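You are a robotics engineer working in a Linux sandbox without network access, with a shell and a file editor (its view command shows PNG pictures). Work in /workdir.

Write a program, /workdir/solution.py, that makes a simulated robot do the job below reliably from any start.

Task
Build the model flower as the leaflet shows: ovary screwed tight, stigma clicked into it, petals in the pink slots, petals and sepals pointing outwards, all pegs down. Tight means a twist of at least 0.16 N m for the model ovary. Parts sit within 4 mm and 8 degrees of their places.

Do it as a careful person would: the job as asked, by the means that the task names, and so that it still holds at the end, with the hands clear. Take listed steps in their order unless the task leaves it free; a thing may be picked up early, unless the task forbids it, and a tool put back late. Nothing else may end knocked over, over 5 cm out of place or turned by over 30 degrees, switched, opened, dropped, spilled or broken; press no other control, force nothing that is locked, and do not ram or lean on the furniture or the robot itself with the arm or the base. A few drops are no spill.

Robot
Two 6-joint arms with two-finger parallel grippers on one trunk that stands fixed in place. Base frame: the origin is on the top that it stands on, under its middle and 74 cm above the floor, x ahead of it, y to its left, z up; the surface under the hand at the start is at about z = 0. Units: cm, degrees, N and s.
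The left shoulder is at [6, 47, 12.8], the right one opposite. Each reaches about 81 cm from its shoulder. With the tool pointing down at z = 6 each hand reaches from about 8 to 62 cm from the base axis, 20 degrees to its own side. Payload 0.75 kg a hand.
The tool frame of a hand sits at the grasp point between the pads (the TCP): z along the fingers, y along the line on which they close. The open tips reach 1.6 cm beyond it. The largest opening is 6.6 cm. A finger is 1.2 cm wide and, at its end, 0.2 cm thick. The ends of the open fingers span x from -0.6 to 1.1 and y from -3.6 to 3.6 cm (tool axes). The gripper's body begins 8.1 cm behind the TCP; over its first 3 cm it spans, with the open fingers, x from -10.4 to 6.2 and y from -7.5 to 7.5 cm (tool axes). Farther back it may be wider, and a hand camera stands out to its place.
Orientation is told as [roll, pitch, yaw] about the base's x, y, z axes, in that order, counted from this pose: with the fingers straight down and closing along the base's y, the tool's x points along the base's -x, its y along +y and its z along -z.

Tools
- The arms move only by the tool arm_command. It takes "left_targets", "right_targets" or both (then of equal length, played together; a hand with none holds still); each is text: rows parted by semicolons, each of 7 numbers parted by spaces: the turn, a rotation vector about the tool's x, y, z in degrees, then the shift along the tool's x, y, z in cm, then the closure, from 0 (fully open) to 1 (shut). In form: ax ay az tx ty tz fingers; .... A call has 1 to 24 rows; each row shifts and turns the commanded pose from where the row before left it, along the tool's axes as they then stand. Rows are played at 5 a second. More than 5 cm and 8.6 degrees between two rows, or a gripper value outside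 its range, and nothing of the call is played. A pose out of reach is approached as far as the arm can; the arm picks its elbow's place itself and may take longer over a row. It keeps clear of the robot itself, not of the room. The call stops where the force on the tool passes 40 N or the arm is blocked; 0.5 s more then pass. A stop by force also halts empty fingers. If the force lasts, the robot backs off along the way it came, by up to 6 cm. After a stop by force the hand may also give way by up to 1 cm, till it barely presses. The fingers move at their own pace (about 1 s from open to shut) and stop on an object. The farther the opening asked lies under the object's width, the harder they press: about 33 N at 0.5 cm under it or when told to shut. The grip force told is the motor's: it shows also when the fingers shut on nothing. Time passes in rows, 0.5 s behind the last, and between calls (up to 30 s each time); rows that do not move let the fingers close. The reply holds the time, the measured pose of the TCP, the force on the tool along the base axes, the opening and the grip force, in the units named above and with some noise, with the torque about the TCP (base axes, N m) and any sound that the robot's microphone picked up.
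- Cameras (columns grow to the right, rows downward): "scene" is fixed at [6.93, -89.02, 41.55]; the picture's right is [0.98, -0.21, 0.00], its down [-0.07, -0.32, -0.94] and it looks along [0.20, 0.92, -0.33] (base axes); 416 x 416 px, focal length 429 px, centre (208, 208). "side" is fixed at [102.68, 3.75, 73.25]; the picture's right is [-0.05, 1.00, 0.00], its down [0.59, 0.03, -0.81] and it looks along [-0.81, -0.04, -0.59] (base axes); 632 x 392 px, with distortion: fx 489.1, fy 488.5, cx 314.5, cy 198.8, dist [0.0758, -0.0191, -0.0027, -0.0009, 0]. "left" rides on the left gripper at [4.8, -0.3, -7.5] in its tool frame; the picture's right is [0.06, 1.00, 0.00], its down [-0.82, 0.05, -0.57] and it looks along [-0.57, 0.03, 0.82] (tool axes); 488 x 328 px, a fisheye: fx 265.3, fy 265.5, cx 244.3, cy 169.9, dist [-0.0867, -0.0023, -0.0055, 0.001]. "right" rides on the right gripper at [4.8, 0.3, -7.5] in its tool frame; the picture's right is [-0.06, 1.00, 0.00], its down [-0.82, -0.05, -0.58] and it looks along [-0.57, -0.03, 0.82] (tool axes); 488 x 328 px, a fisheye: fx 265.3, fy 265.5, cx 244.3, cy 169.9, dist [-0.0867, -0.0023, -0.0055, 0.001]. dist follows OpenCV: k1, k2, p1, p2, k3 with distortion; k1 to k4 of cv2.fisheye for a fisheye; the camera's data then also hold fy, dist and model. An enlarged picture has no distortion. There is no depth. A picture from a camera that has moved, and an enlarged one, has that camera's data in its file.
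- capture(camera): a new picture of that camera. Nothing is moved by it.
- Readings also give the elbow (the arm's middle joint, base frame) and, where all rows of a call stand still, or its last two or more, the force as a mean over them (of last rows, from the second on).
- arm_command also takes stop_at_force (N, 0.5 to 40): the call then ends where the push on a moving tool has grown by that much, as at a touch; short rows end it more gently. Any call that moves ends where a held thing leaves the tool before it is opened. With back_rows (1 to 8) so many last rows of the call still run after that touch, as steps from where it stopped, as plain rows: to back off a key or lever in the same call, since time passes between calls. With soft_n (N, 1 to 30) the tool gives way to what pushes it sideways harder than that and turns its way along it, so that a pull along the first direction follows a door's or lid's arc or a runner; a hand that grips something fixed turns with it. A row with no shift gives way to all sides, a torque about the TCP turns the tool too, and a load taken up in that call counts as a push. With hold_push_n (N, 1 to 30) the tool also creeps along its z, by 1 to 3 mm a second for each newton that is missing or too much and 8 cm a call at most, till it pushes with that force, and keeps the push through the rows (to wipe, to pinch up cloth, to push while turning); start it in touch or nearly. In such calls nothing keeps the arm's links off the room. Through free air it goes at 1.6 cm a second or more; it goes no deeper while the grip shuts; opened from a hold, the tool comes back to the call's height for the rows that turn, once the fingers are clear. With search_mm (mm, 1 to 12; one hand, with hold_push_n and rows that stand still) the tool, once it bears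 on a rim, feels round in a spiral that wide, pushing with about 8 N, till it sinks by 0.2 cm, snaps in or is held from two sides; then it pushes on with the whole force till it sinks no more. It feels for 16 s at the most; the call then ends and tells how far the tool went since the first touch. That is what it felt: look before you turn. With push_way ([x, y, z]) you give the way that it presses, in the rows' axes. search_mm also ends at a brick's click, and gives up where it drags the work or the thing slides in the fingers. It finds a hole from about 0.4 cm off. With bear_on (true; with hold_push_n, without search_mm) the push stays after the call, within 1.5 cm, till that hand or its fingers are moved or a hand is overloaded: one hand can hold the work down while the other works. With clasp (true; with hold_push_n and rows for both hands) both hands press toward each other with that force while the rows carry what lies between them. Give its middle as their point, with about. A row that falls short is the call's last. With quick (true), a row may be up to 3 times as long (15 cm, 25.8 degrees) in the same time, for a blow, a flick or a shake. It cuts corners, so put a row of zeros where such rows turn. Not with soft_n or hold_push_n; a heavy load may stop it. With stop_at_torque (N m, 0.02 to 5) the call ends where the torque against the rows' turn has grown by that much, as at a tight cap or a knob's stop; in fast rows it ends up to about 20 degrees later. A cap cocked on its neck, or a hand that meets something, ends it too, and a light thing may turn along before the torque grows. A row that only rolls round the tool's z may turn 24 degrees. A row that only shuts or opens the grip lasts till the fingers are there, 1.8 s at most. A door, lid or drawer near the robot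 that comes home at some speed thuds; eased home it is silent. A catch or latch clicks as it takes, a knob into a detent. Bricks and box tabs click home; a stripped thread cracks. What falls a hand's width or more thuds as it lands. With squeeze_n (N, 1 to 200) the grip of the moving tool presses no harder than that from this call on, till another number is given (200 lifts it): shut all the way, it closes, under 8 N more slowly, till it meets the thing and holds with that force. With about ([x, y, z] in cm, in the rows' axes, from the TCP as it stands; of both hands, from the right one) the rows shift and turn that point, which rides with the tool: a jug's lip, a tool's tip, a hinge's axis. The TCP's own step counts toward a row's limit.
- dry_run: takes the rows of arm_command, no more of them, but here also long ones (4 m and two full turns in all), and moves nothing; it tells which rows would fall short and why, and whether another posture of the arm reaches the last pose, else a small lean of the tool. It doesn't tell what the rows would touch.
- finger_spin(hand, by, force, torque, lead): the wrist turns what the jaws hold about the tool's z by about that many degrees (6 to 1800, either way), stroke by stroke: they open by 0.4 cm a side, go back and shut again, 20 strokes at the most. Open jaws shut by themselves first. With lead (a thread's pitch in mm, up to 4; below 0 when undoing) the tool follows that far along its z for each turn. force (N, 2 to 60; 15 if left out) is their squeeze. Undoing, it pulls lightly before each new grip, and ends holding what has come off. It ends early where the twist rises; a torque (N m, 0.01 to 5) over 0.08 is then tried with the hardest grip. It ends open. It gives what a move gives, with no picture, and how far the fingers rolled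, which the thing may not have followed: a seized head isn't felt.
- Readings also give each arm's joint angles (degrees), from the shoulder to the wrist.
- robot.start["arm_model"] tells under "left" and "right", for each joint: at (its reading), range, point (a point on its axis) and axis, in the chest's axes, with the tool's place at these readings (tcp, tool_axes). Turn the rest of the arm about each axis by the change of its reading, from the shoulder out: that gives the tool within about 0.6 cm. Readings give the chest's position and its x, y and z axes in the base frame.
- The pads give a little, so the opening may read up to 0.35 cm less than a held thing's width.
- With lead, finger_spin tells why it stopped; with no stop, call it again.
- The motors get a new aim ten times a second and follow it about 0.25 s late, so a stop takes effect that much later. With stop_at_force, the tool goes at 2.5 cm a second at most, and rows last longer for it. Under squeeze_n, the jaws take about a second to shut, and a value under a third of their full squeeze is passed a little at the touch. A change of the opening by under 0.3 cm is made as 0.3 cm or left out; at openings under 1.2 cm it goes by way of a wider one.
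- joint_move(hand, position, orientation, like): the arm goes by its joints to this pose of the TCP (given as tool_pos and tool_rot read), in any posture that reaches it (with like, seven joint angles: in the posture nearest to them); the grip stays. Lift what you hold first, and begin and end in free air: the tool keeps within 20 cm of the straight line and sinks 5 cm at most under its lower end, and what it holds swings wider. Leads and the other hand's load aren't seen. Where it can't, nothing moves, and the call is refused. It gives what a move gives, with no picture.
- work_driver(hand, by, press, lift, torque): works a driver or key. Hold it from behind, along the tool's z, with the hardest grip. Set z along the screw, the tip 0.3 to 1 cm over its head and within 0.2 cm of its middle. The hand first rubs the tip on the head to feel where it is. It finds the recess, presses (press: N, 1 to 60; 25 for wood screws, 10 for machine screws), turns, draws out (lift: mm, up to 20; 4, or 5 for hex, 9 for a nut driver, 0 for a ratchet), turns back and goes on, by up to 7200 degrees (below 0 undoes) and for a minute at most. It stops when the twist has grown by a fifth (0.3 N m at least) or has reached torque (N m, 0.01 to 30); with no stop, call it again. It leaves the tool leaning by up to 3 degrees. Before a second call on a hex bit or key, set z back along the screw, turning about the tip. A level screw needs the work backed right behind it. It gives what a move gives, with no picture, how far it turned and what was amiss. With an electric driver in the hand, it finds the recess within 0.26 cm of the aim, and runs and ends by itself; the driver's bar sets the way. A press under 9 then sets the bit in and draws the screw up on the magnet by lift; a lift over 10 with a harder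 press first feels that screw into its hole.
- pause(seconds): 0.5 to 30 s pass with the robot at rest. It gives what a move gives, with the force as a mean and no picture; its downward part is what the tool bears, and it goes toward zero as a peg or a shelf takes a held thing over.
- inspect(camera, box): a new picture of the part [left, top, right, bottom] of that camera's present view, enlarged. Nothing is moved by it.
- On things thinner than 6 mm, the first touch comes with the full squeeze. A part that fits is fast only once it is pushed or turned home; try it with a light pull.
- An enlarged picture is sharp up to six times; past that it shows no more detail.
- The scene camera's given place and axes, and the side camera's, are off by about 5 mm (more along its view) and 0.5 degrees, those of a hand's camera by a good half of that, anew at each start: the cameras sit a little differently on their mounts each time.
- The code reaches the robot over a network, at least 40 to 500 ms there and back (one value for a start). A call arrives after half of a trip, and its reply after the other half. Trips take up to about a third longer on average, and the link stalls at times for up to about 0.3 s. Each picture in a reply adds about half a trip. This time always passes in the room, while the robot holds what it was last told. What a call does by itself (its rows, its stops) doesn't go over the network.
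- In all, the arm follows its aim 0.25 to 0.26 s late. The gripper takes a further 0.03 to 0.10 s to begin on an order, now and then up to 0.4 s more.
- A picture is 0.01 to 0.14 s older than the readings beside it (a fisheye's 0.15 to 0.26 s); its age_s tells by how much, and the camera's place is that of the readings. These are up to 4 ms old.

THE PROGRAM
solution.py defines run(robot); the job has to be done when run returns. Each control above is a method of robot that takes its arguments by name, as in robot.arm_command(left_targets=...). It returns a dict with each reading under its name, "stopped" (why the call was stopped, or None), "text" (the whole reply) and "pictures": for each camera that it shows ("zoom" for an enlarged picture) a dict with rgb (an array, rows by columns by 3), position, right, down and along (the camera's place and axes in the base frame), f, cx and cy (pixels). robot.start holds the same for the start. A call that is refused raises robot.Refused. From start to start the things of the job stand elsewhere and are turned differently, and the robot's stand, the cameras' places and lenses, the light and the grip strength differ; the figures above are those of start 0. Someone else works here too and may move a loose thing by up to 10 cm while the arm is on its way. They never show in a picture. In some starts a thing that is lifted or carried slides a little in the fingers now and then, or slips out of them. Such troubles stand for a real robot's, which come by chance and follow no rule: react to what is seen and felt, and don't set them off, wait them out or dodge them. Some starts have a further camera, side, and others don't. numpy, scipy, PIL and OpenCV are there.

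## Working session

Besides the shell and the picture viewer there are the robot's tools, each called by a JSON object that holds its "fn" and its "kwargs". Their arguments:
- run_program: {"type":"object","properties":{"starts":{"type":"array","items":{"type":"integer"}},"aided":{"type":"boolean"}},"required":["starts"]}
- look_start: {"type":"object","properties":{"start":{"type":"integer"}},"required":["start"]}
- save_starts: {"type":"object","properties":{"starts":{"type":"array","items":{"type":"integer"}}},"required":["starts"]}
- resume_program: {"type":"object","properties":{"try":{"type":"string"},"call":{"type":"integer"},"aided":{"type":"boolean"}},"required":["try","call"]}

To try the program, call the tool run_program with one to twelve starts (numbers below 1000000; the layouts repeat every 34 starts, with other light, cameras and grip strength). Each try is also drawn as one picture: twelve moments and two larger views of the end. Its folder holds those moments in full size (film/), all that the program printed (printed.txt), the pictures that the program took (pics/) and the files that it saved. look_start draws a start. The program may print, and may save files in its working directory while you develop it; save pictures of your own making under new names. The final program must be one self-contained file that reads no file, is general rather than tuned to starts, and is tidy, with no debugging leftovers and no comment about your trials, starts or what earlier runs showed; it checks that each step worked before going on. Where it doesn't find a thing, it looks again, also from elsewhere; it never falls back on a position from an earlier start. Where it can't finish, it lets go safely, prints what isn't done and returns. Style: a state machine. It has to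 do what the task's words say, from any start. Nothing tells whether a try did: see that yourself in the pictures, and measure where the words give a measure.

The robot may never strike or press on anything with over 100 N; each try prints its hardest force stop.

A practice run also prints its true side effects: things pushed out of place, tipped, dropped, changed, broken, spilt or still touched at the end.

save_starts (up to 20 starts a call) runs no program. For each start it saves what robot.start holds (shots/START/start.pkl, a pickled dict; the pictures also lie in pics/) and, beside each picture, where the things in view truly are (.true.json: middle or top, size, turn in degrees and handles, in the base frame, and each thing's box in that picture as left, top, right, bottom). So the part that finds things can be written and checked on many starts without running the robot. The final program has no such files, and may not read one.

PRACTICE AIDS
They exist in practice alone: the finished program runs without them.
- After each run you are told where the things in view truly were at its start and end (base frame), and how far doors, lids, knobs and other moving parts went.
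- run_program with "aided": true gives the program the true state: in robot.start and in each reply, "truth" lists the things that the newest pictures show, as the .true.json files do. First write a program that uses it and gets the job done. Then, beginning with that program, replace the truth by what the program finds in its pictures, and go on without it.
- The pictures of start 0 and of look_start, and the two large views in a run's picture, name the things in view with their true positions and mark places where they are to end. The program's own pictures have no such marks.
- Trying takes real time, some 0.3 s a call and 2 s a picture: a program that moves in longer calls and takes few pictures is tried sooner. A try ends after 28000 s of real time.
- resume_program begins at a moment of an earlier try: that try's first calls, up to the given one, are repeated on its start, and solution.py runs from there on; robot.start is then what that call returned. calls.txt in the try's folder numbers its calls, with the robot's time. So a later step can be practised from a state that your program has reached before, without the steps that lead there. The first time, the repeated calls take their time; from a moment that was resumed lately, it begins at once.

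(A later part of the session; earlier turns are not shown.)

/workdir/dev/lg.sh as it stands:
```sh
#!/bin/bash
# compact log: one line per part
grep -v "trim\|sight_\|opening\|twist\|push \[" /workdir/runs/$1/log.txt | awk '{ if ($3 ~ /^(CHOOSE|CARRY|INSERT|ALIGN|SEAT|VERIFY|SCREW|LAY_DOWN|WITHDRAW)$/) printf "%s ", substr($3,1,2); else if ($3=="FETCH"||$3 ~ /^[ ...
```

{"fn": "run_program", "kwargs": {"starts": [149,136,137,138,139,142,147,152,155,160,161,164]}}

```text
start 149: the program ran to its end; ended at 731 s after 495 calls; force stops 0; side effects: none; picture: runs/039_start149/film.png
truly, at the start (base frame, cm): flower model stand middle [28.1, 1.9, 6.3], turned -150.0 degrees; model petal middle [22.2, 45.8, 1.4], turned -150.0 degrees; model sepal middle [21.1, -16.5, 2.0], turned -90.0 degrees; model stamen middle [36.5, -16.5, 4.8], turned -90.0 degrees; model petal middle [24.2, 32.7, 2.8], turned -90.0 degrees; model sepal middle [21.1, -21.5, 2.0], turned -90.0 degrees; model stamen middle [36.5, -21.5, 4.8], turned -90.0 degrees; model petal middle [24.2, 24.1, 2.8], turned -90.0 degrees; model sepal middle [4.4, -21.6, 0.9], turned 0.0 degrees; model stamen middle [36.5, -26.5, 4.8], turned -90.0 degrees; model petal middle [35.2, 41.3, 2.8], turned -90.0 degrees; model sepal middle [21.1, -31.5, 2.0], turned -90.0 degrees; model stamen middle [36.5, -31.5, 4.8], turned -90.0 degrees; model petal middle [35.2, 32.7, 2.8], turned -90.0 degrees; model sepal middle [21.1, -36.5, 2.0], turned -90.0 degrees; model stamen middle [36.5, -36.5, 4.8], turned -90.0 degrees
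truly, at the end (base frame, cm): flower model stand middle [28.1, 2.0, 6.3], turned -151.0 degrees; model petal middle [22.0, -4.5, 12.2], turned 137.0 degrees; model sepal middle [33.8, 8.1, 11.4], turned -43.0 degrees; model stamen middle [30.4, 4.4, 14.2], turned -11.0 degrees; model petal middle [29.2, 10.9, 12.2], turned -7.0 degrees; model sepal middle [20.0, 0.4, 11.4], turned 101.0 degrees; model stamen middle [26.5, 4.9, 14.2], turned 104.0 degrees; model petal middle [32.4, -5.8, 12.2], turned -151.0 degrees; model sepal middle [24.1, 9.3, 11.4], turned 29.0 degrees; model stamen middle [27.7, -1.3, 14.2], turned 144.0 degrees; model petal middle [20.0, 5.8, 12.2], turned 65.0 degrees; model sepal middle [35.6, -1.5, 11.4], turned -115.0 degrees; model stamen middle [24.8, 1.4, 14.2], turned -3.0 degrees; model petal middle [36.9, 3.7, 12.2], turned -79.0 degrees; model sepal middle [27.1, -6.2, 11.4], turned 173.0 degrees; model stamen middle [31.1, 0.6, 14.2], turned 141.0 degrees
the flower is built
t 730.9 calls 495 pics 122

start 136: the program ran to its end; ended at 883 s after 577 calls; force stops 0; side effects: none; picture: runs/039_start136/film.png
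truly, at the start (base frame, cm): flower model stand middle [39.6, -4.7, 6.3], turned -78.0 degrees; model petal middle [23.1, 39.8, 1.4], turned 166.0 degrees; model sepal middle [26.1, -21.5, 2.0], turned -90.0 degrees; model stamen middle [41.5, -21.5, 4.8], turned -90.0 degrees; model petal middle [26.9, 26.7, 2.8], turned -85.0 degrees; model sepal middle [26.1, -26.5, 2.0], turned -90.0 degrees; model stamen middle [41.5, -26.5, 4.8], turned -90.0 degrees; model petal middle [27.6, 18.1, 2.8], turned -85.0 degrees; model sepal middle [23.1, -31.8, 1.9], turned -87.0 degrees; model stamen middle [41.5, -31.5, 4.8], turned -90.0 degrees; model petal middle [35.6, 39.2, 1.4], turned 146.0 degrees; model sepal middle [26.1, -36.5, 2.0], turned -90.0 degrees; model stamen middle [41.5, -36.5, 4.8], turned -90.0 degrees; model petal middle [37.8, 27.7, 2.8], turned -85.0 degrees; model sepal middle [26.1, -41.5, 2.0], turned -90.0 degrees; model stamen middle [41.5, -41.5, 4.8], turned -90.0 degrees
truly, at the end (base frame, cm): flower model stand middle [39.6, -4.7, 6.3], turned -79.0 degrees; model petal middle [44.0, -12.5, 12.2], turned -151.0 degrees; model sepal middle [45.2, 1.4, 11.4], turned -43.0 degrees; model stamen middle [38.0, -1.8, 14.2], turned 179.0 degrees; model petal middle [33.6, -11.3, 12.2], turned 137.0 degrees; model sepal middle [47.1, -8.1, 11.4], turned -115.0 degrees; model stamen middle [39.2, -8.0, 14.2], turned 83.0 degrees; model petal middle [31.5, -1.0, 12.2], turned 65.0 degrees; model sepal middle [31.5, -6.4, 11.4], turned 101.0 degrees; model stamen middle [41.8, -2.3, 14.2], turned 57.0 degrees; model petal middle [48.3, -2.9, 12.2], turned -79.0 degrees; model sepal middle [35.5, 2.5, 11.4], turned 29.0 degrees; model stamen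 middle [42.6, -6.1, 14.2], turned 141.0 degrees; model petal middle [40.6, 4.2, 12.2], turned -7.0 degrees; model sepal middle [38.7, -13.0, 11.4], turned 173.0 degrees; model stamen middle [36.4, -5.3, 14.2], turned 87.0 degrees
the flower is built
t 883.3 calls 577 pics 139

start 137: the program ran to its end; ended at 891 s after 519 calls; force stops 0; side effects: none; picture: runs/039_start137/film.png
truly, at the start (base frame, cm): flower model stand middle [34.4, 0.9, 6.3], turned -15.0 degrees; model petal middle [26.2, 39.5, 1.4], turned -174.0 degrees; model sepal middle [30.8, -19.5, 2.0], turned -179.0 degrees; model stamen middle [41.5, -21.5, 4.8], turned -90.0 degrees; model petal middle [27.1, 29.5, 2.8], turned -91.0 degrees; model sepal middle [42.2, -47.6, 1.5], turned -5.0 degrees; model stamen middle [41.5, -26.5, 4.8], turned -90.0 degrees; model petal middle [26.9, 20.9, 2.8], turned -91.0 degrees; model sepal middle [8.2, -30.2, 0.9], turned 92.0 degrees; model stamen middle [41.5, -31.5, 4.8], turned -90.0 degrees; model petal middle [38.4, 37.8, 2.8], turned -91.0 degrees; model sepal middle [15.9, -36.9, 0.9], turned 102.0 degrees; model stamen middle [41.5, -36.5, 4.8], turned -90.0 degrees; model petal middle [38.1, 29.2, 2.8], turned -91.0 degrees; model sepal middle [22.0, -44.8, 1.9], turned -136.0 degrees; model stamen middle [41.5, -41.5, 4.8], turned -90.0 degrees
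truly, at the end (base frame, cm): flower model stand middle [34.4, 1.0, 6.3], turned -16.0 degrees; model petal middle [37.4, -7.4, 12.2], turned -160.0 degrees; model sepal middle [26.1, 0.6, 11.4], turned 92.0 degrees; model stamen middle [33.2, 4.1, 14.2], turned 14.0 degrees; model petal middle [36.8, 9.5, 12.2], turned -16.0 degrees; model sepal middle [40.9, 6.1, 11.4], turned -52.0 degrees; model stamen middle [37.1, -0.9, 14.2], turned 86.0 degrees; model petal middle [27.3, -4.6, 12.2], turned 128.0 degrees; model sepal middle [41.3, -3.7, 11.4], turned -124.0 degrees; model stamen middle [36.9, 3.0, 14.2], turned 68.0 degrees; model petal middle [43.3, 1.3, 12.2], turned -88.0 degrees; model sepal middle [32.1, -7.0, 11.4], turned 164.0 degrees; model stamen middle [33.5, -2.2, 14.2], turned 180.0 degrees; model petal middle [26.9, 5.9, 12.2], turned 56.0 degrees; model sepal middle [31.5, 8.7, 11.4], turned 20.0 degrees; model stamen middle [31.0, 0.8, 14.2], turned 153.0 degrees
the flower is built
t 890.6 calls 519 pics 133

start 138: the program ran to its end; ended at 686 s after 480 calls; force stops 0; side effects: none; picture: runs/039_start138/film.png
truly, at the start (base frame, cm): flower model stand middle [28.3, 1.1, 6.3], turned -132.0 degrees; model petal middle [27.5, 37.1, 2.8], turned -90.0 degrees; model sepal middle [27.3, -18.6, 2.0], turned -92.0 degrees; model stamen middle [42.7, -19.2, 4.8], turned -92.0 degrees; model petal middle [27.5, 28.5, 2.8], turned -90.0 degrees; model sepal middle [27.2, -23.6, 2.0], turned -92.0 degrees; model stamen middle [42.6, -24.2, 4.8], turned -92.0 degrees; model petal middle [27.5, 19.9, 2.8], turned -90.0 degrees; model sepal middle [18.0, -28.6, 0.9], turned 179.0 degrees; model stamen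 middle [42.4, -29.2, 4.8], turned -92.0 degrees; model petal middle [38.5, 37.1, 2.8], turned -90.0 degrees; model sepal middle [26.8, -33.6, 2.0], turned -92.0 degrees; model stamen middle [42.2, -34.2, 4.8], turned -92.0 degrees; model petal middle [38.5, 28.5, 2.8], turned -90.0 degrees; model sepal middle [45.7, -41.2, 1.5], turned 88.0 degrees; model stamen middle [42.0, -39.2, 4.8], turned -92.0 degrees
truly, at the end (base frame, cm): flower model stand middle [28.3, 1.1, 6.3], turned -132.0 degrees; model petal middle [24.6, -7.0, 12.2], turned 156.0 degrees; model sepal middle [22.1, 6.7, 11.4], turned 48.0 degrees; model stamen middle [28.9, -2.2, 14.2], turned 25.0 degrees; model petal middle [36.0, 5.5, 12.2], turned -60.0 degrees; model sepal middle [36.5, 0.2, 11.4], turned -96.0 degrees; model stamen middle [29.6, 4.1, 14.2], turned -57.0 degrees; model petal middle [19.4, 2.0, 12.2], turned 84.0 degrees; model sepal middle [31.7, 8.6, 11.4], turned -24.0 degrees; model stamen middle [25.4, -0.6, 14.2], turned 13.0 degrees; model petal middle [34.9, -4.9, 12.2], turned -132.0 degrees; model sepal middle [30.0, -7.0, 11.4], turned -168.0 degrees; model stamen middle [31.5, 0.7, 14.2], turned 113.0 degrees; model petal middle [26.5, 9.8, 12.2], turned 12.0 degrees; model sepal middle [21.1, -3.0, 11.4], turned 120.0 degrees; model stamen middle [25.8, 3.3, 14.2], turned 120.0 degrees
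the flower is built
t 686.1 calls 480 pics 122

start 139: the program ran to its end; ended at 945 s after 548 calls; force stops 0; side effects: none; picture: runs/039_start139/film.png
truly, at the start (base frame, cm): flower model stand middle [30.3, 5.7, 6.3], turned -121.0 degrees; model petal middle [24.1, 43.0, 2.8], turned -100.0 degrees; model sepal middle [28.6, -14.0, 2.0], turned -138.0 degrees; model stamen middle [36.5, -16.5, 4.8], turned -90.0 degrees; model petal middle [22.7, 34.5, 2.8], turned -100.0 degrees; model sepal middle [21.1, -21.5, 2.0], turned -90.0 degrees; model stamen middle [36.5, -21.5, 4.8], turned -90.0 degrees; model petal middle [21.2, 26.0, 2.8], turned -100.0 degrees; model sepal middle [4.8, -23.5, 0.9], turned 65.0 degrees; model stamen middle [36.5, -26.5, 4.8], turned -90.0 degrees; model petal middle [39.4, 43.2, 1.4], turned 169.0 degrees; model sepal middle [11.6, -30.7, 0.9], turned 0.0 degrees; model stamen middle [36.5, -31.5, 4.8], turned -90.0 degrees; model petal middle [33.5, 32.7, 2.8], turned -100.0 degrees; model sepal middle [36.1, -41.6, 1.5], turned 6.0 degrees; model stamen middle [36.5, -36.5, 4.8], turned -90.0 degrees
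truly, at the end (base frame, cm): flower model stand middle [30.3, 5.7, 6.3], turned -121.0 degrees; model petal middle [37.1, 11.5, 12.2], turned -49.0 degrees; model sepal middle [38.6, 6.4, 11.4], turned -85.0 degrees; model stamen middle [31.1, 8.9, 14.2], turned -25.0 degrees; model petal middle [28.3, -3.0, 12.2], turned 167.0 degrees; model sepal middle [33.6, -2.0, 11.4], turned -157.0 degrees; model stamen middle [31.6, 2.6, 14.2], turned 158.0 degrees; model petal middle [26.9, 13.9, 12.2], turned 23.0 degrees; model sepal middle [32.2, 13.7, 11.4], turned -13.0 degrees; model stamen middle [27.5, 7.3, 14.2], turned -152.0 degrees; model petal middle [21.4, 4.9, 12.2], turned 95.0 degrees; model sepal middle [24.1, 0.3, 11.4], turned 131.0 degrees; model stamen middle [27.9, 3.5, 14.2], turned 176.0 degrees; model petal middle [38.0, 1.0, 12.2], turned -121.0 degrees; model sepal middle [23.2, 9.9, 11.4], turned 59.0 degrees; model stamen middle [33.6, 5.9, 14.2], turned -174.0 degrees
the flower is built
t 945.0 calls 548 pics 128

start 142: the program ran to its end; ended at 856 s after 548 calls; force stops 0; side effects: none; picture: runs/039_start142/film.png
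truly, at the start (base frame, cm): flower model stand middle [27.7, -2.2, 6.3], turned 85.0 degrees; model petal middle [25.6, 41.5, 1.4], turned -125.0 degrees; model sepal middle [23.8, -16.5, 1.5], turned 164.0 degrees; model stamen middle [43.6, -19.6, 4.8], turned -86.0 degrees; model petal middle [26.9, 28.8, 2.8], turned -94.0 degrees; model sepal middle [28.6, -25.7, 2.0], turned -86.0 degrees; model stamen middle [44.0, -24.6, 4.8], turned -86.0 degrees; model petal middle [26.4, 20.2, 2.8], turned -94.0 degrees; model sepal middle [14.2, -34.9, 0.9], turned 69.0 degrees; model stamen middle [44.3, -29.6, 4.8], turned -86.0 degrees; model petal middle [38.4, 36.7, 2.8], turned -94.0 degrees; model sepal middle [10.4, -28.1, 0.9], turned 102.0 degrees; model stamen middle [44.7, -34.6, 4.8], turned -86.0 degrees; model petal middle [37.9, 28.1, 2.8], turned -94.0 degrees; model sepal middle [36.7, -47.9, 1.2], turned 105.0 degrees; model stamen middle [45.0, -39.6, 4.8], turned -86.0 degrees
truly, at the end (base frame, cm): flower model stand middle [27.7, -2.2, 6.3], turned 85.0 degrees; model petal middle [24.3, -10.5, 12.2], turned 157.0 degrees; model sepal middle [21.5, 3.2, 11.4], turned 49.0 degrees; model stamen middle [28.5, -5.4, 14.2], turned -28.0 degrees; model petal middle [34.5, -8.1, 12.2], turned -131.0 degrees; model sepal middle [29.7, -10.3, 11.4], turned -167.0 degrees; model stamen middle [29.0, 0.8, 14.2], turned 87.0 degrees; model petal middle [18.8, -1.5, 12.2], turned 85.0 degrees; model sepal middle [20.6, -6.5, 11.4], turned 121.0 degrees; model stamen middle [31.0, -2.5, 14.2], turned 151.0 degrees; model petal middle [25.7, 6.5, 12.2], turned 13.0 degrees; model sepal middle [36.0, -2.9, 11.4], turned -95.0 degrees; model stamen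 middle [25.3, 0.0, 14.2], turned -37.0 degrees; model petal middle [35.4, 2.4, 12.2], turned -59.0 degrees; model sepal middle [30.9, 5.4, 11.4], turned -23.0 degrees; model stamen middle [24.9, -3.9, 14.2], turned -25.0 degrees
the flower is built
t 855.5 calls 548 pics 130

start 147: the program ran to its end; ended at 735 s after 483 calls; force stops 0; side effects: none; picture: runs/039_start147/film.png
truly, at the start (base frame, cm): flower model stand middle [29.1, 2.2, 6.3], turned 9.0 degrees; model petal middle [24.5, 42.5, 2.8], turned -99.0 degrees; model sepal middle [21.1, -16.5, 2.0], turned -90.0 degrees; model stamen middle [36.5, -16.5, 4.8], turned -90.0 degrees; model petal middle [23.1, 34.1, 2.8], turned -99.0 degrees; model sepal middle [21.1, -21.5, 2.0], turned -90.0 degrees; model stamen middle [36.5, -21.5, 4.8], turned -90.0 degrees; model petal middle [21.7, 25.6, 2.8], turned -99.0 degrees; model sepal middle [8.2, -26.1, 0.9], turned -154.0 degrees; model stamen middle [36.5, -26.5, 4.8], turned -90.0 degrees; model petal middle [35.3, 40.8, 2.8], turned -99.0 degrees; model sepal middle [21.1, -31.5, 2.0], turned -90.0 degrees; model stamen middle [36.5, -31.5, 4.8], turned -90.0 degrees; model petal middle [33.9, 32.3, 2.8], turned -99.0 degrees; model sepal middle [21.1, -36.5, 2.0], turned -90.0 degrees; model stamen middle [36.5, -36.5, 4.8], turned -90.0 degrees
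truly, at the end (base frame, cm): flower model stand middle [29.1, 2.2, 6.3], turned 9.0 degrees; model petal middle [27.7, 11.0, 12.2], turned 9.0 degrees; model sepal middle [32.8, 9.6, 11.4], turned -27.0 degrees; model stamen middle [29.6, -1.1, 14.2], turned 171.0 degrees; model petal middle [25.1, -5.8, 12.2], turned 153.0 degrees; model sepal middle [23.2, 8.0, 11.4], turned 45.0 degrees; model stamen middle [30.6, 5.1, 14.2], turned -28.0 degrees; model petal middle [35.4, -4.1, 12.2], turned -135.0 degrees; model sepal middle [37.3, 0.9, 11.4], turned -99.0 degrees; model stamen middle [26.2, 0.6, 14.2], turned 159.0 degrees; model petal middle [37.0, 6.2, 12.2], turned -63.0 degrees; model sepal middle [21.7, -1.6, 11.4], turned 117.0 degrees; model stamen middle [26.7, 4.5, 14.2], turned 135.0 degrees; model petal middle [20.2, 3.5, 12.2], turned 81.0 degrees; model sepal middle [30.5, -6.0, 11.4], turned -171.0 degrees; model stamen middle [32.4, 1.7, 14.2], turned 124.0 degrees
the flower is built
t 735.1 calls 483 pics 124

start 152: the program ran to its end; ended at 714 s after 505 calls; force stops 0; side effects: none; picture: runs/039_start152/film.png
truly, at the start (base frame, cm): flower model stand middle [28.2, 6.7, 6.3], turned 126.0 degrees; model petal middle [23.6, 42.9, 2.8], turned -88.0 degrees; model sepal middle [17.7, -13.8, 1.9], turned -96.0 degrees; model stamen middle [36.5, -16.5, 4.8], turned -90.0 degrees; model petal middle [23.8, 34.3, 2.8], turned -88.0 degrees; model sepal middle [21.1, -21.5, 2.0], turned -90.0 degrees; model stamen middle [36.5, -21.5, 4.8], turned -90.0 degrees; model petal middle [24.1, 25.7, 2.8], turned -88.0 degrees; model sepal middle [10.0, -22.6, 0.9], turned -58.0 degrees; model stamen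 middle [36.5, -26.5, 4.8], turned -90.0 degrees; model petal middle [34.6, 43.2, 2.8], turned -88.0 degrees; model sepal middle [21.1, -31.5, 2.0], turned -90.0 degrees; model stamen middle [36.5, -31.5, 4.8], turned -90.0 degrees; model petal middle [34.8, 34.6, 2.8], turned -88.0 degrees; model sepal middle [21.1, -36.5, 2.0], turned -90.0 degrees; model stamen middle [36.5, -36.5, 4.8], turned -90.0 degrees
truly, at the end (base frame, cm): flower model stand middle [28.2, 6.7, 6.3], turned 126.0 degrees; model petal middle [20.9, 11.9, 12.2], turned 54.0 degrees; model sepal middle [25.6, 14.5, 11.4], turned 18.0 degrees; model stamen middle [30.9, 4.7, 14.2], turned -79.0 degrees; model petal middle [30.9, 15.2, 12.2], turned -18.0 degrees; model sepal middle [34.9, 1.8, 11.4], turned -126.0 degrees; model stamen middle [27.2, 3.5, 14.2], turned -122.0 degrees; model petal middle [37.1, 6.7, 12.2], turned -90.0 degrees; model sepal middle [34.8, 11.6, 11.4], turned -54.0 degrees; model stamen middle [30.8, 8.6, 14.2], turned -127.0 degrees; model petal middle [31.0, -1.8, 12.2], turned -162.0 degrees; model sepal middle [25.7, -1.2, 11.4], turned 162.0 degrees; model stamen middle [24.9, 6.7, 14.2], turned 57.0 degrees; model petal middle [21.0, 1.4, 12.2], turned 126.0 degrees; model sepal middle [19.9, 6.6, 11.4], turned 90.0 degrees; model stamen middle [27.1, 9.8, 14.2], turned 121.0 degrees
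the flower is built
t 714.4 calls 505 pics 123

start 155: the program ran to its end; ended at 893 s after 609 calls; force stops 0; side effects: none; picture: runs/039_start155/film.png
truly, at the start (base frame, cm): flower model stand middle [33.0, 0.8, 6.3], turned -150.0 degrees; model petal middle [24.4, 43.3, 2.8], turned -93.0 degrees; model sepal middle [22.8, -14.2, 2.0], turned 149.0 degrees; model stamen middle [36.5, -16.5, 4.8], turned -90.0 degrees; model petal middle [20.4, 35.0, 1.4], turned -90.0 degrees; model sepal middle [21.1, -21.5, 2.0], turned -90.0 degrees; model stamen middle [36.5, -21.5, 4.8], turned -90.0 degrees; model petal middle [23.4, 26.1, 2.8], turned -93.0 degrees; model sepal middle [8.7, -34.8, 0.9], turned 88.0 degrees; model stamen middle [36.5, -26.5, 4.8], turned -90.0 degrees; model petal middle [38.9, 43.8, 1.4], turned 74.0 degrees; model sepal middle [16.4, -27.2, 1.8], turned -88.0 degrees; model stamen middle [36.5, -31.5, 4.8], turned -90.0 degrees; model petal middle [34.9, 34.0, 2.8], turned -93.0 degrees; model sepal middle [21.1, -36.5, 2.0], turned -90.0 degrees; model stamen middle [36.5, -36.5, 4.8], turned -90.0 degrees
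truly, at the end (base frame, cm): flower model stand middle [33.0, 0.8, 6.3], turned -150.0 degrees; model petal middle [34.0, 9.7, 12.2], turned -6.0 degrees; model sepal middle [38.6, 6.9, 11.4], turned -42.0 degrees; model stamen middle [31.4, 3.7, 14.2], turned 149.0 degrees; model petal middle [24.9, 4.5, 12.2], turned 66.0 degrees; model sepal middle [28.9, 8.0, 11.4], turned 30.0 degrees; model stamen middle [35.2, 3.2, 14.2], turned 169.0 degrees; model petal middle [37.5, -7.0, 12.2], turned -150.0 degrees; model sepal middle [40.6, -2.6, 11.4], turned -114.0 degrees; model stamen middle [29.8, 0.1, 14.2], turned 147.0 degrees; model petal middle [27.1, -5.9, 12.2], turned 138.0 degrees; model sepal middle [24.9, -0.9, 11.4], turned 102.0 degrees; model stamen middle [36.1, -0.5, 14.2], turned -147.0 degrees; model petal middle [41.8, 2.6, 12.2], turned -78.0 degrees; model sepal middle [32.2, -7.5, 11.4], turned 174.0 degrees; model stamen middle [32.7, -2.5, 14.2], turned 83.0 degrees
the flower is built
t 893.2 calls 609 pics 142

start 160: the program ran to its end; ended at 738 s after 522 calls; force stops 0; side effects: none; picture: runs/039_start160/film.png
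truly, at the start (base frame, cm): flower model stand middle [26.9, 1.5, 6.3], turned 127.0 degrees; model petal middle [19.9, 42.0, 0.5], turned 149.0 degrees; model sepal middle [26.1, -21.5, 2.0], turned -90.0 degrees; model stamen middle [41.5, -21.5, 4.8], turned -90.0 degrees; model petal middle [28.7, 29.7, 2.8], turned -87.0 degrees; model sepal middle [26.1, -26.5, 2.0], turned -90.0 degrees; model stamen middle [41.5, -26.5, 4.8], turned -90.0 degrees; model petal middle [29.2, 21.1, 2.8], turned -87.0 degrees; model sepal middle [26.1, -31.5, 2.0], turned -90.0 degrees; model stamen middle [41.5, -31.5, 4.8], turned -90.0 degrees; model petal middle [39.2, 38.9, 2.8], turned -87.0 degrees; model sepal middle [26.1, -36.5, 2.0], turned -90.0 degrees; model stamen middle [41.5, -36.5, 4.8], turned -90.0 degrees; model petal middle [39.7, 30.3, 2.8], turned -87.0 degrees; model sepal middle [26.1, -41.5, 2.0], turned -90.0 degrees; model stamen middle [41.5, -41.5, 4.8], turned -90.0 degrees
truly, at the end (base frame, cm): flower model stand middle [26.9, 1.7, 6.3], turned 124.0 degrees; model petal middle [19.9, 7.2, 12.2], turned 52.0 degrees; model sepal middle [33.8, 6.4, 11.4], turned -56.0 degrees; model stamen middle [25.8, -1.4, 14.2], turned -155.0 degrees; model petal middle [35.8, 1.4, 12.2], turned -92.0 degrees; model sepal middle [24.2, -6.1, 11.4], turned 160.0 degrees; model stamen middle [29.6, 3.5, 14.2], turned 78.0 degrees; model petal middle [29.4, -6.9, 12.2], turned -164.0 degrees; model sepal middle [24.6, 9.6, 11.4], turned 16.0 degrees; model stamen middle [26.0, 4.9, 14.2], turned 16.0 degrees; model petal middle [19.6, -3.4, 12.2], turned 124.0 degrees; model sepal middle [18.6, 1.9, 11.4], turned 88.0 degrees; model stamen middle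 [23.6, 1.8, 14.2], turned 87.0 degrees; model petal middle [30.0, 10.1, 12.2], turned -20.0 degrees; model sepal middle [33.5, -3.4, 11.4], turned -128.0 degrees; model stamen middle [29.5, -0.3, 14.2], turned 171.0 degrees
the flower is built
t 738.0 calls 522 pics 129

start 161: the program ran to its end; ended at 729 s after 516 calls; force stops 0; side effects: none; picture: runs/039_start161/film.png
truly, at the start (base frame, cm): flower model stand middle [33.4, 4.9, 6.3], turned -1.0 degrees; model petal middle [24.6, 40.1, 2.8], turned -83.0 degrees; model sepal middle [26.7, -17.8, 2.0], turned -85.0 degrees; model stamen middle [42.0, -16.5, 4.8], turned -85.0 degrees; model petal middle [25.7, 31.5, 2.8], turned -83.0 degrees; model sepal middle [36.7, -13.9, 1.8], turned 152.0 degrees; model stamen middle [42.4, -21.5, 4.8], turned -85.0 degrees; model petal middle [28.1, 20.7, 1.4], turned -28.0 degrees; model sepal middle [20.1, -26.0, 1.6], turned -49.0 degrees; model stamen middle [42.8, -26.5, 4.8], turned -85.0 degrees; model petal middle [35.5, 41.4, 2.8], turned -83.0 degrees; model sepal middle [11.9, -26.2, 0.9], turned -113.0 degrees; model stamen middle [43.2, -31.5, 4.8], turned -85.0 degrees; model petal middle [36.6, 32.9, 2.8], turned -83.0 degrees; model sepal middle [28.3, -37.7, 2.0], turned -85.0 degrees; model stamen middle [43.7, -36.5, 4.8], turned -85.0 degrees
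truly, at the end (base frame, cm): flower model stand middle [33.4, 4.9, 6.3], turned -2.0 degrees; model petal middle [25.0, 7.9, 12.2], turned 70.0 degrees; model sepal middle [38.5, 11.4, 11.4], turned -38.0 degrees; model stamen middle [35.5, 7.5, 14.2], turned 16.0 degrees; model petal middle [38.5, -2.5, 12.2], turned -146.0 degrees; model sepal middle [25.5, 2.5, 11.4], turned 106.0 degrees; model stamen middle [36.5, 3.8, 14.2], turned -142.0 degrees; model petal middle [28.0, -2.2, 12.2], turned 142.0 degrees; model sepal middle [41.2, 2.1, 11.4], turned -109.0 degrees; model stamen middle [33.3, 1.6, 14.2], turned 65.0 degrees; model petal middle [42.0, 7.4, 12.2], turned -74.0 degrees; model sepal middle [33.2, -3.4, 11.4], turned 178.0 degrees; model stamen middle [30.3, 4.0, 14.2], turned 156.0 degrees; model petal middle [33.6, 13.8, 12.2], turned -2.0 degrees; model sepal middle [28.7, 11.7, 11.4], turned 34.0 degrees; model stamen middle [31.5, 7.6, 14.2], turned 145.0 degrees
the flower is built
t 729.0 calls 516 pics 124

start 164: the program ran to its end; ended at 783 s after 528 calls; force stops 0; side effects: none; picture: runs/039_start164/film.png
truly, at the start (base frame, cm): flower model stand middle [30.3, 0.2, 6.3], turned 104.0 degrees; model petal middle [23.3, 37.6, 2.8], turned -89.0 degrees; model sepal middle [32.5, -14.4, 1.2], turned -90.0 degrees; model stamen middle [43.8, -22.8, 4.8], turned -97.0 degrees; model petal middle [23.5, 29.0, 2.8], turned -89.0 degrees; model sepal middle [25.5, -17.9, 1.9], turned -73.0 degrees; model stamen middle [43.2, -27.8, 4.8], turned -97.0 degrees; model petal middle [23.8, 20.4, 2.8], turned -89.0 degrees; model sepal middle [27.3, -31.0, 2.0], turned -97.0 degrees; model stamen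 middle [42.6, -32.8, 4.8], turned -97.0 degrees; model petal middle [38.7, 40.8, 1.4], turned -157.0 degrees; model sepal middle [12.4, -26.7, 0.9], turned 47.0 degrees; model stamen middle [42.1, -37.7, 4.8], turned -97.0 degrees; model petal middle [39.8, 25.7, 1.4], turned 116.0 degrees; model sepal middle [35.2, -43.7, 1.9], turned 1.0 degrees; model stamen middle [41.5, -42.7, 4.8], turned -97.0 degrees
truly, at the end (base frame, cm): flower model stand middle [30.3, 0.2, 6.3], turned 104.0 degrees; model petal middle [21.6, -2.0, 12.2], turned 104.0 degrees; model sepal middle [24.9, -6.2, 11.4], turned 140.0 degrees; model stamen middle [27.2, 1.4, 14.2], turned 93.0 degrees; model petal middle [36.0, 7.0, 12.2], turned -40.0 degrees; model sepal middle [30.9, 8.4, 11.4], turned -4.0 degrees; model stamen middle [28.2, -2.3, 14.2], turned 149.0 degrees; model petal middle [25.5, 7.8, 12.2], turned 32.0 degrees; model sepal middle [34.7, -6.9, 11.4], turned -148.0 degrees; model stamen middle [32.0, -2.6, 14.2], turned 174.0 degrees; model petal middle [29.7, -8.7, 12.2], turned 176.0 degrees; model sepal middle [38.3, 2.2, 11.4], turned -76.0 degrees; model stamen middle [30.5, 3.5, 14.2], turned 80.0 degrees; model petal middle [38.5, -3.2, 12.2], turned -112.0 degrees; model sepal middle [22.6, 3.3, 11.4], turned 68.0 degrees; model stamen middle [33.5, 1.0, 14.2], turned 84.0 degrees
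the flower is built
t 783.1 calls 528 pics 128
```

```bash
cd /workdir; cat dev/odd.sh; dev/odd.sh runs/039_start* 2>&1 | cut -c1-260 | head -120
```

```text
#!/bin/bash
# only the unusual lines of the compact log
for r in "$@"; do echo "== $r"; /workdir/dev/lg.sh $r 400 | sed 's/  */ /g' | grep -v "^$" | grep -vE "CA IN AL SE \{ [a-z]+ seated -?0\.[0-3][0-9]?\} VE CH $|CALIB|torque grew|END|SOUND heard: snap|\] PRESS $|TIGHTEN CH" | sed 's/Counter//; s/array//g' | cut -c1-230; done
== runs/039_start136
grep: /workdir/runs/runs/039_start136/log.txt: No such file or directory
== runs/039_start137
grep: /workdir/runs/runs/039_start137/log.txt: No such file or directory
== runs/039_start138
grep: /workdir/runs/runs/039_start138/log.txt: No such file or directory
== runs/039_start139
grep: /workdir/runs/runs/039_start139/log.txt: No such file or directory
== runs/039_start142
grep: /workdir/runs/runs/039_start142/log.txt: No such file or directory
== runs/039_start147
grep: /workdir/runs/runs/039_start147/log.txt: No such file or directory
== runs/039_start149
grep: /workdir/runs/runs/039_start149/log.txt: No such file or directory
== runs/039_start152
grep: /workdir/runs/runs/039_start152/log.txt: No such file or directory
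== runs/039_start155
grep: /workdir/runs/runs/039_start155/log.txt: No such file or directory
== runs/039_start160
grep: /workdir/runs/runs/039_start160/log.txt: No such file or directory
== runs/039_start161
grep: /workdir/runs/runs/039_start161/log.txt: No such file or directory
== runs/039_start164
grep: /workdir/runs/runs/039_start164/log.txt: No such file or directory
```

View /workdir/runs/039_start149/film.png

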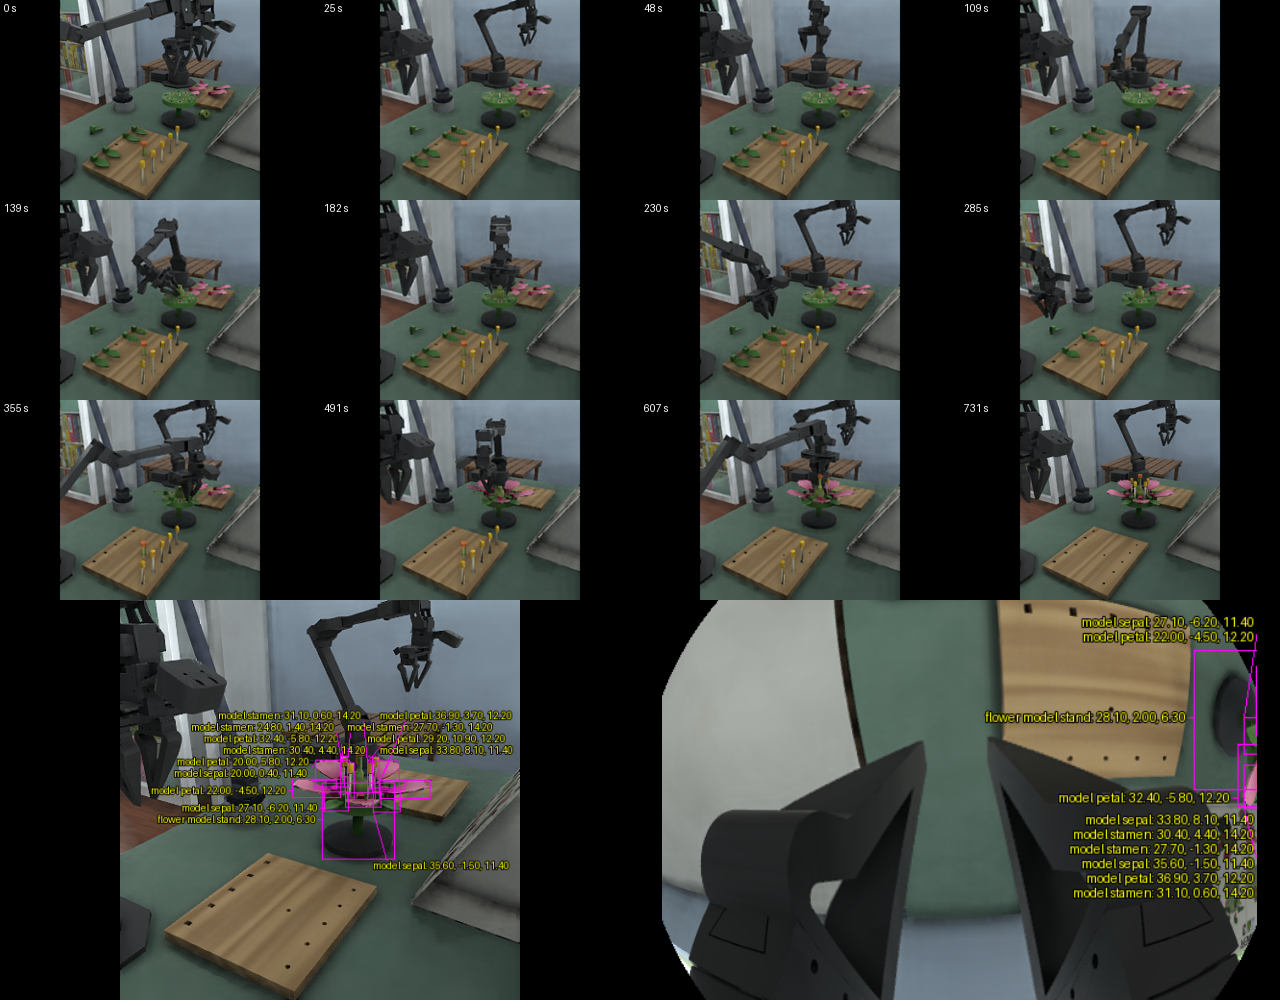

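```bash
cd /workdir; dev/odd.sh $(cd runs; ls -d 039_start*) 2>&1 | cut -c1-240
```

```text
== 039_start136
[30 43] SURVEY { cpu 21.27} { missing {} boards 1 leaflet True} CH 
[51 79] FETCH ovary [38.9 16.1 4. ] [ 1. 0. -0.] left 0/60 2.53 CA IN AL WI IN 
[65 115] GIVE_BACK LA CH 
[70 127] FETCH ovary [23.7 0.3 1.8] [ 1. -0. -0.] right 0/50 2.17 CH 
[73 134] FETCH ovary [22.3 1.4 1.8] [ 1. 0. -0.2] left 0/50 3.77 CH 
[76 140] FETCH ovary [22.3 1.3 1.6] [ 1. 0. -0.3] right 0/105 7.54 RELAY CA LA CH 
[92 166] FETCH ovary [19.7 -5.5 1.8] [ 1. 0. -0.] right 0/50 2.18 CA IN AL SE { ovary seated 0.38} VE CH SC SC SC SC 
[316 500] FETCH petal [36.1 39. 1.4] [-0.3 -0.1 0.9] left 0/20 4.46 RELAY CA LA CH 
[354 555] FETCH petal [27.3 26.4 2.9] [-0.1 -0. 1. ] left -180/10 4.86 RELAY CA LA CH 
[388 610] FETCH stigma [ 13.5 -33. 0.8] [ 1. -0. 0.] right 0/105 9.55 RELAY CA LA CH 
[403 634] FETCH stigma [19.7 5.4 1. ] [ 1. 0. -0.] left 0/50 2.39 CA IN AL SE { stigma seated 0.17} VE 
[423 665] INSPECT { fitted ({'sepal': 5, 'petal': 5, 'ovary': 1, 'stigma': 1}) loose [('stamen', ([ 41.8, -21.8, 4.8])), ('stamen', ([ 41.7, -36.9, 4.8])), ('stamen', ([ 41.8, -41.9, 4.8])), ('stamen', ([ 41.9, -26.8, 4.8])), ('st
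[455 709] FETCH stamen [ 41.8 -21.8 4.8] [0. 0. 1.] right 0/10 0.78 CA IN AL SE { stamen seated 0.4} VE CH 
[565 860] INSPECT { fitted ({'sepal': 5, 'petal': 5, 'stamen': 5, 'ovary': 1, 'stigma': 1}) loose []} CH 
[576 877] FINISH { the flower is built} { fitted ({'sepal': 5, 'petal': 5, 'stamen': 5, 'ovary': 1, 'stigma': 1}) loose []} 
== 039_start137
[30 50] SURVEY { cpu 20.0} { missing {} boards 2 leaflet True} CH 
[51 90] FETCH ovary [46.4 18.6 1.7] [ 0.9 -0. -0.4] left 0/105 7.24 RELAY 
[59 118] STOPPED stopped in row 6 (left hand): the held thing left the tool; the commanded pose is now the measured one { interrupted: stopped in row 6 (left hand): the held thing left the tool; the commanded pose is now the measu
[59 118] RECOVER CA 
[61 122] LOST { lost a ovary} 
[62 123] SURVEY { missing {} boards 2 leaflet True} CH 
[73 139] FETCH ovary [49.8 18.2 2. ] [ 1. 0. -0.] left 0/50 2.0 CA IN AL SE { ovary seated 0.36} VE CH SC SC SC SC 
[215 397] FETCH sepal [ 21.9 -45.2 1.7] [0. 0.1 1. ] right -90/40 2.13 CH 
[299 534] FETCH petal [38.5 28.8 2.8] [-0.1 -0. 1. ] left 0/0 0.02 CA IN IN AL SE { petal seated 0.12} VE CH 
[381 660] FETCH stamen [ 41.7 -32. 4.8] [0. 0. 1.] right 0/20 2.47 CA IN AL SE { stamen seated 0.06} VE 
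[401 694] INSPECT { fitted ({'sepal': 5, 'petal': 5, 'ovary': 1, 'stigma': 1, 'stamen': 1}) loose [('stamen', ([ 41.6, -37. , 4.8])), ('stamen', ([ 41.5, -42.1, 4.8])), ('stamen', ([ 41.6, -27. , 4.8])), ('stamen', ([ 41.7, -21.9,
[507 864] INSPECT { fitted ({'sepal': 5, 'petal': 5, 'stamen': 5, 'ovary': 1, 'stigma': 1}) loose []} CH 
[518 884] FINISH { the flower is built} { fitted ({'sepal': 5, 'petal': 5, 'stamen': 5, 'ovary': 1, 'stigma': 1}) loose []} 
== 039_start138
[30 41] SURVEY { cpu 20.96} { missing {} boards 2 leaflet True} CH 
[51 74] FETCH ovary [42.5 20.9 3.9] [ 1. 0. -0.] left 0/50 1.92 CA IN AL SE { ovary seated 0.43} VE CH SC SC SC SC 
[260 389] FETCH petal [27.3 37. 2.8] [-0.1 -0. 1. ] left 0/0 0.07 CA IN AL SE { petal seated 1.43} WI IN AL SE { petal seated 0.14} VE CH 
[328 476] FETCH stigma [ 10.2 -34.5 0.8] [1. 0. 0.1] right 0/50 14.83 CA IN AL SE { stigma seated 0.4} VE CH 
[467 661] INSPECT { fitted ({'sepal': 5, 'petal': 5, 'stamen': 5, 'ovary': 1, 'stigma': 1}) loose []} { cpu 4.14} CH 
[479 680] FINISH { the flower is built} { fitted ({'sepal': 5, 'petal': 5, 'stamen': 5, 'ovary': 1, 'stigma': 1}) loose []} 
== 039_start139
[30 51] SURVEY { cpu 20.59} { missing {} boards 2 leaflet True} CH 
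[51 92] FETCH ovary [36.2 24.6 3.7] [ 1. 0. -0.] left 0/90 6.87 RELAY CA LA CH 
[65 134] FETCH ovary [ 8.5 11.8 1.8] [ 1. 0. -0.] left 0/50 1.87 CA IN AL SE { ovary seated 0.78} WI IN AL SE { ovary seated 0.42} VE CH SC SC SC SC 
[496 850] FETCH stamen [ 38. -16. 4.8] [ 0. -0. 1.] right 0/60 11.5 RELAY CA LA CH 
[536 918] INSPECT { fitted ({'sepal': 5, 'petal': 5, 'stamen': 5, 'ovary': 1, 'stigma': 1}) loose []} CH 
[547 938] FINISH { the flower is built} { fitted ({'sepal': 5, 'petal': 5, 'stamen': 5, 'ovary': 1, 'stigma': 1}) loose []} 
== 039_start142
[30 47] SURVEY { cpu 19.63} { missing {} boards 2 leaflet True} CH 
[51 84] FETCH ovary [35.7 21.2 3.8] [ 1. 0. -0.] left 0/50 1.88 CA IN AL SE { ovary seated 1.39} WI IN AL SE { ovary seated 0.41} VE CH SC SC SC SC 
[187 320] FETCH sepal [ 36.5 -48.6 1.3] [-0.2 -0. -1. ] right -90/140 13.32 RELAY CA LA CH 
[222 379] FETCH sepal [ 23.8 -16.9 1.6] [ 0.3 -1. -0. ] right 90/120 15.27 RELAY CA LA CH 
[239 408] FETCH sepal [14.8 15.9 1.7] [ 0.2 -1. -0. ] left -90/50 4.55 CA IN AL SE { sepal seated 1.14} WI IN AL SE { sepal seated 1.14} WI IN AL SE { sepal seated 0.0} VE CH 
[492 766] FETCH stamen [ 44.9 -40.2 4.8] [-0. 0. 1.] right 0/0 0.0 CA IN AL SE { stamen seated 0.61} VE CH 
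[515 798] FETCH stamen [ 44.7 -35.3 4.8] [-0. -0. 1.] right 0/0 0.01 CA IN AL SE { stamen seated 0.57} VE CH 
[536 831] INSPECT { fitted ({'sepal': 5, 'petal': 5, 'stamen': 5, 'ovary': 1, 'stigma': 1}) loose []} CH 
[547 849] FINISH { the flower is built} { fitted ({'sepal': 5, 'petal': 5, 'stamen': 5, 'ovary': 1, 'stigma': 1}) loose []} 
== 039_start147
[30 45] SURVEY { cpu 20.17} { missing {} boards 2 leaflet True} CH 
[51 82] FETCH ovary [32.1 18.4 2.6] [1. 0. 0.3] left 0/40 1.57 CA IN AL SE { ovary seated 0.44} VE CH SC SC SC SC 
[172 294] FETCH sepal [ 21.3 -21.6 2. ] [-0. 0. 1.] right 0/10 0.26 CA IN AL SE { sepal seated 1.17} WI IN AL SE { sepal seated 0.07} VE CH 
[281 450] FETCH petal [23.6 34.1 2.8] [-0.1 -0. 1. ] left 0/0 0.0 CA IN AL SE { petal seated 0.45} VE CH 
[327 512] FETCH stigma [ 30.2 -26.7 3.7] [-0. 0. 1.] right 0/10 0.2 CA IN AL SE { stigma seated 1.36} WI IN AL SE 
[358 552] PRESS CH 
[470 709] INSPECT { fitted ({'sepal': 5, 'petal': 5, 'stamen': 5, 'ovary': 1, 'stigma': 1}) loose []} CH 
[482 729] FINISH { the flower is built} { fitted ({'sepal': 5, 'petal': 5, 'stamen': 5, 'ovary': 1, 'stigma': 1}) loose []} 
== 039_start149
[30 42] SURVEY { cpu 20.17} { missing {} boards 2 leaflet True} CH 
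[51 77] FETCH ovary [35.7 11.2 2. ] [ 0.9 -0. -0.4] left 0/105 7.26 RELAY CA LA CH 
[65 115] FETCH ovary [12.5 19.7 1.8] [ 1. 0. -0.] left 0/50 1.99 CA IN AL SE { ovary seated 0.37} VE CH SC SC SC SC 
[388 579] FETCH stamen [ 36.4 -21.3 4.8] [0. 0. 1.] right 0/10 0.86 CA IN AL SE { stamen seated 0.43} VE CH 
[482 706] INSPECT { fitted ({'sepal': 5, 'petal': 5, 'stamen': 5, 'ovary': 1, 'stigma': 1}) loose []} CH 
[494 725] FINISH { the flower is built} { fitted ({'sepal': 5, 'petal': 5, 'stamen': 5, 'ovary': 1, 'stigma': 1}) loose []} 
== 039_start152
[30 42] SURVEY { cpu 18.0} { missing {} boards 2 leaflet True} CH 
[51 75] FETCH ovary [37.9 23. 3.8] [ 1. 0. -0.] left 0/60 4.06 CA IN AL SE { ovary seated 1.31} WI IN AL SE { ovary seated 0.44} VE CH SC SC SC SC 
[141 233] FETCH sepal [ 10.2 -22.4 0.9] [-0.3 0.1 0.9] right 0/30 0.52 CA IN AL SE { sepal seated 1.29} WI IN AL SE { sepal seated 0.08} VE CH 
[492 689] INSPECT { fitted ({'sepal': 5, 'petal': 5, 'stamen': 5, 'ovary': 1, 'stigma': 1}) loose []} CH 
[504 708] FINISH { the flower is built} { fitted ({'sepal': 5, 'petal': 5, 'stamen': 5, 'ovary': 1, 'stigma': 1}) loose []} 
== 039_start155
[30 45] SURVEY { cpu 19.94} { missing {} boards 2 leaflet True} CH 
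[51 80] FETCH ovary [42.9 11. 1.7] [ 0.9 0. -0.4] left 0/90 7.47 RELAY CA LA CH 
[65 118] FETCH ovary [27.5 15.7 1.8] [ 1. -0. 0.] left 0/50 2.06 CA IN AL SE { ovary seated 0.46} VE CH SC SC SC SC 
[130 234] FETCH sepal [ 23.3 -14.2 2. ] [0.1 0.3 1. ] left 0/0 0.29 CA IN AL SE { sepal seated 1.32} WI IN AL SE { sepal seated 0.15} VE CH 
[184 307] FETCH sepal [ 21.5 -21.6 1.9] [-0.1 0. 1. ] right 0/20 0.31 CA IN AL SE { sepal seated 1.22} WI IN AL SE { sepal seated 0.12} VE CH 
[306 471] FETCH petal [25. 43.2 2.8] [-0. -0. 1.] left 0/10 0.11 CA IN IN IN AL SE { petal seated 0.1} VE CH 
[379 575] FETCH stigma [ 8.9 -24.2 0.8] [1. 0. 0.] right 0/50 4.54 CA IN 
[392 594] SOUND heard: thud 
[392 594] STOPPED stopped in row 6 (right hand): the held thing left the tool; the commanded pose is now the measured one { interrupted: stopped in row 6 (right hand): the held thing left the tool; the commanded pose is now the me
[392 594] RECOVER CA 
[394 597] LOST { lost a stigma} 
[395 598] SURVEY { missing {} boards 2 leaflet True} CH 
[406 612] FETCH stigma [ 10.8 -23.2 0.8] [ 1. -0. 0.] right 0/90 7.25 RELAY CA LA CH 
[596 868] INSPECT { fitted ({'sepal': 5, 'petal': 5, 'stamen': 5, 'ovary': 1, 'stigma': 1}) loose []} { cpu 4.16} CH 
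[608 887] FINISH { the flower is built} { fitted ({'sepal': 5, 'petal': 5, 'stamen': 5, 'ovary': 1, 'stigma': 1}) loose []} 
== 039_start160
[30 41] SURVEY { cpu 19.73} { missing {} boards 2 leaflet True} CH 
[51 74] FETCH ovary [39.8 18.7 3.5] [ 1. 0. -0.] left 0/60 4.58 CA IN AL SE { ovary seated 1.39} WI IN AL SE { ovary seated 0.45} VE CH SC SC SC SC 
[228 341] FETCH petal [29.4 20.9 2.7] [-0.1 -0. 1. ] left 0/10 0.09 CA IN AL SE { petal seated 1.49} WI IN AL SE { petal seated 0.17} VE CH 
[316 453] FETCH petal [20.4 42. 0.4] [-0.5 0.2 0.8] left 0/60 7.57 RELAY CA LA CH 
[350 505] FETCH stigma [ 14.2 -27.7 0.9] [ 1. -0. 0.] right 0/90 7.35 RELAY CA LA CH 
[509 713] INSPECT { fitted ({'sepal': 5, 'petal': 5, 'stamen': 5, 'ovary': 1, 'stigma': 1}) loose []} CH 
[521 732] FINISH { the flower is built} { fitted ({'sepal': 5, 'petal': 5, 'stamen': 5, 'ovary': 1, 'stigma': 1}) loose []} 
== 039_start161
[30 41] SURVEY { cpu 20.12} { missing {} boards 2 leaflet True} CH 
[51 73] FETCH ovary [37.2 25.2 3.9] [-0. 0. 1.] left 0/0 0.0 CA IN AL SE { ovary seated 0.39} VE CH SC SC SC SC 
[364 520] FETCH stamen [ 43.4 -20.6 4.8] [ 0. -0. 1.] right 0/20 2.05 CA IN AL SE { stamen seated 0.56} VE CH 
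[452 636] FETCH stamen [ 42.8 -15.5 4.8] [0. 0. 1.] right 0/60 11.7 RELAY CA LA CH 
[466 655] FETCH stamen [ 42.7 -15.7 4.8] [ 0. -0. 1.] right 0/60 11.65 RELAY CA LA CH 
[504 707] INSPECT { fitted ({'sepal': 5, 'petal': 5, 'stamen': 5, 'ovary': 1, 'stigma': 1}) loose []} CH 
[515 723] FINISH { the flower is built} { fitted ({'sepal': 5, 'petal': 5, 'stamen': 5, 'ovary': 1, 'stigma': 1}) loose []} 
== 039_start164
[30 44] SURVEY { cpu 19.98} { missing {} boards 2 leaflet True} CH 
[51 80] FETCH ovary [47.6 9.9 2. ] [ 1. 0. -0.] left 0/50 2.08 CA IN AL SE { ovary seated 0.41} VE CH SC SC SC SC 
[196 315] FETCH sepal [ 32.9 -13.8 1.3] [-0.2 -0. -1. ] right 90/160 18.79 RELAY CA LA CH 
[210 340] FETCH sepal [ 14.7 -15.9 1.2] [-0.2 -0. -1. ] right 90/140 15.15 RELAY CA LA CH 
[347 535] FETCH stigma [ 36.6 -31.6 3.7] [-0. -0. 1.] right 0/10 0.08 CA IN AL SE { stigma seated 1.38} WI IN AL SE { stigma seated 0.3} VE CH 
[515 757] INSPECT { fitted ({'sepal': 5, 'petal': 5, 'stamen': 5, 'ovary': 1, 'stigma': 1}) loose []} CH 
[527 777] FINISH { the flower is built} { fitted ({'sepal': 5, 'petal': 5, 'stamen': 5, 'ovary': 1, 'stigma': 1}) loose []} 
```

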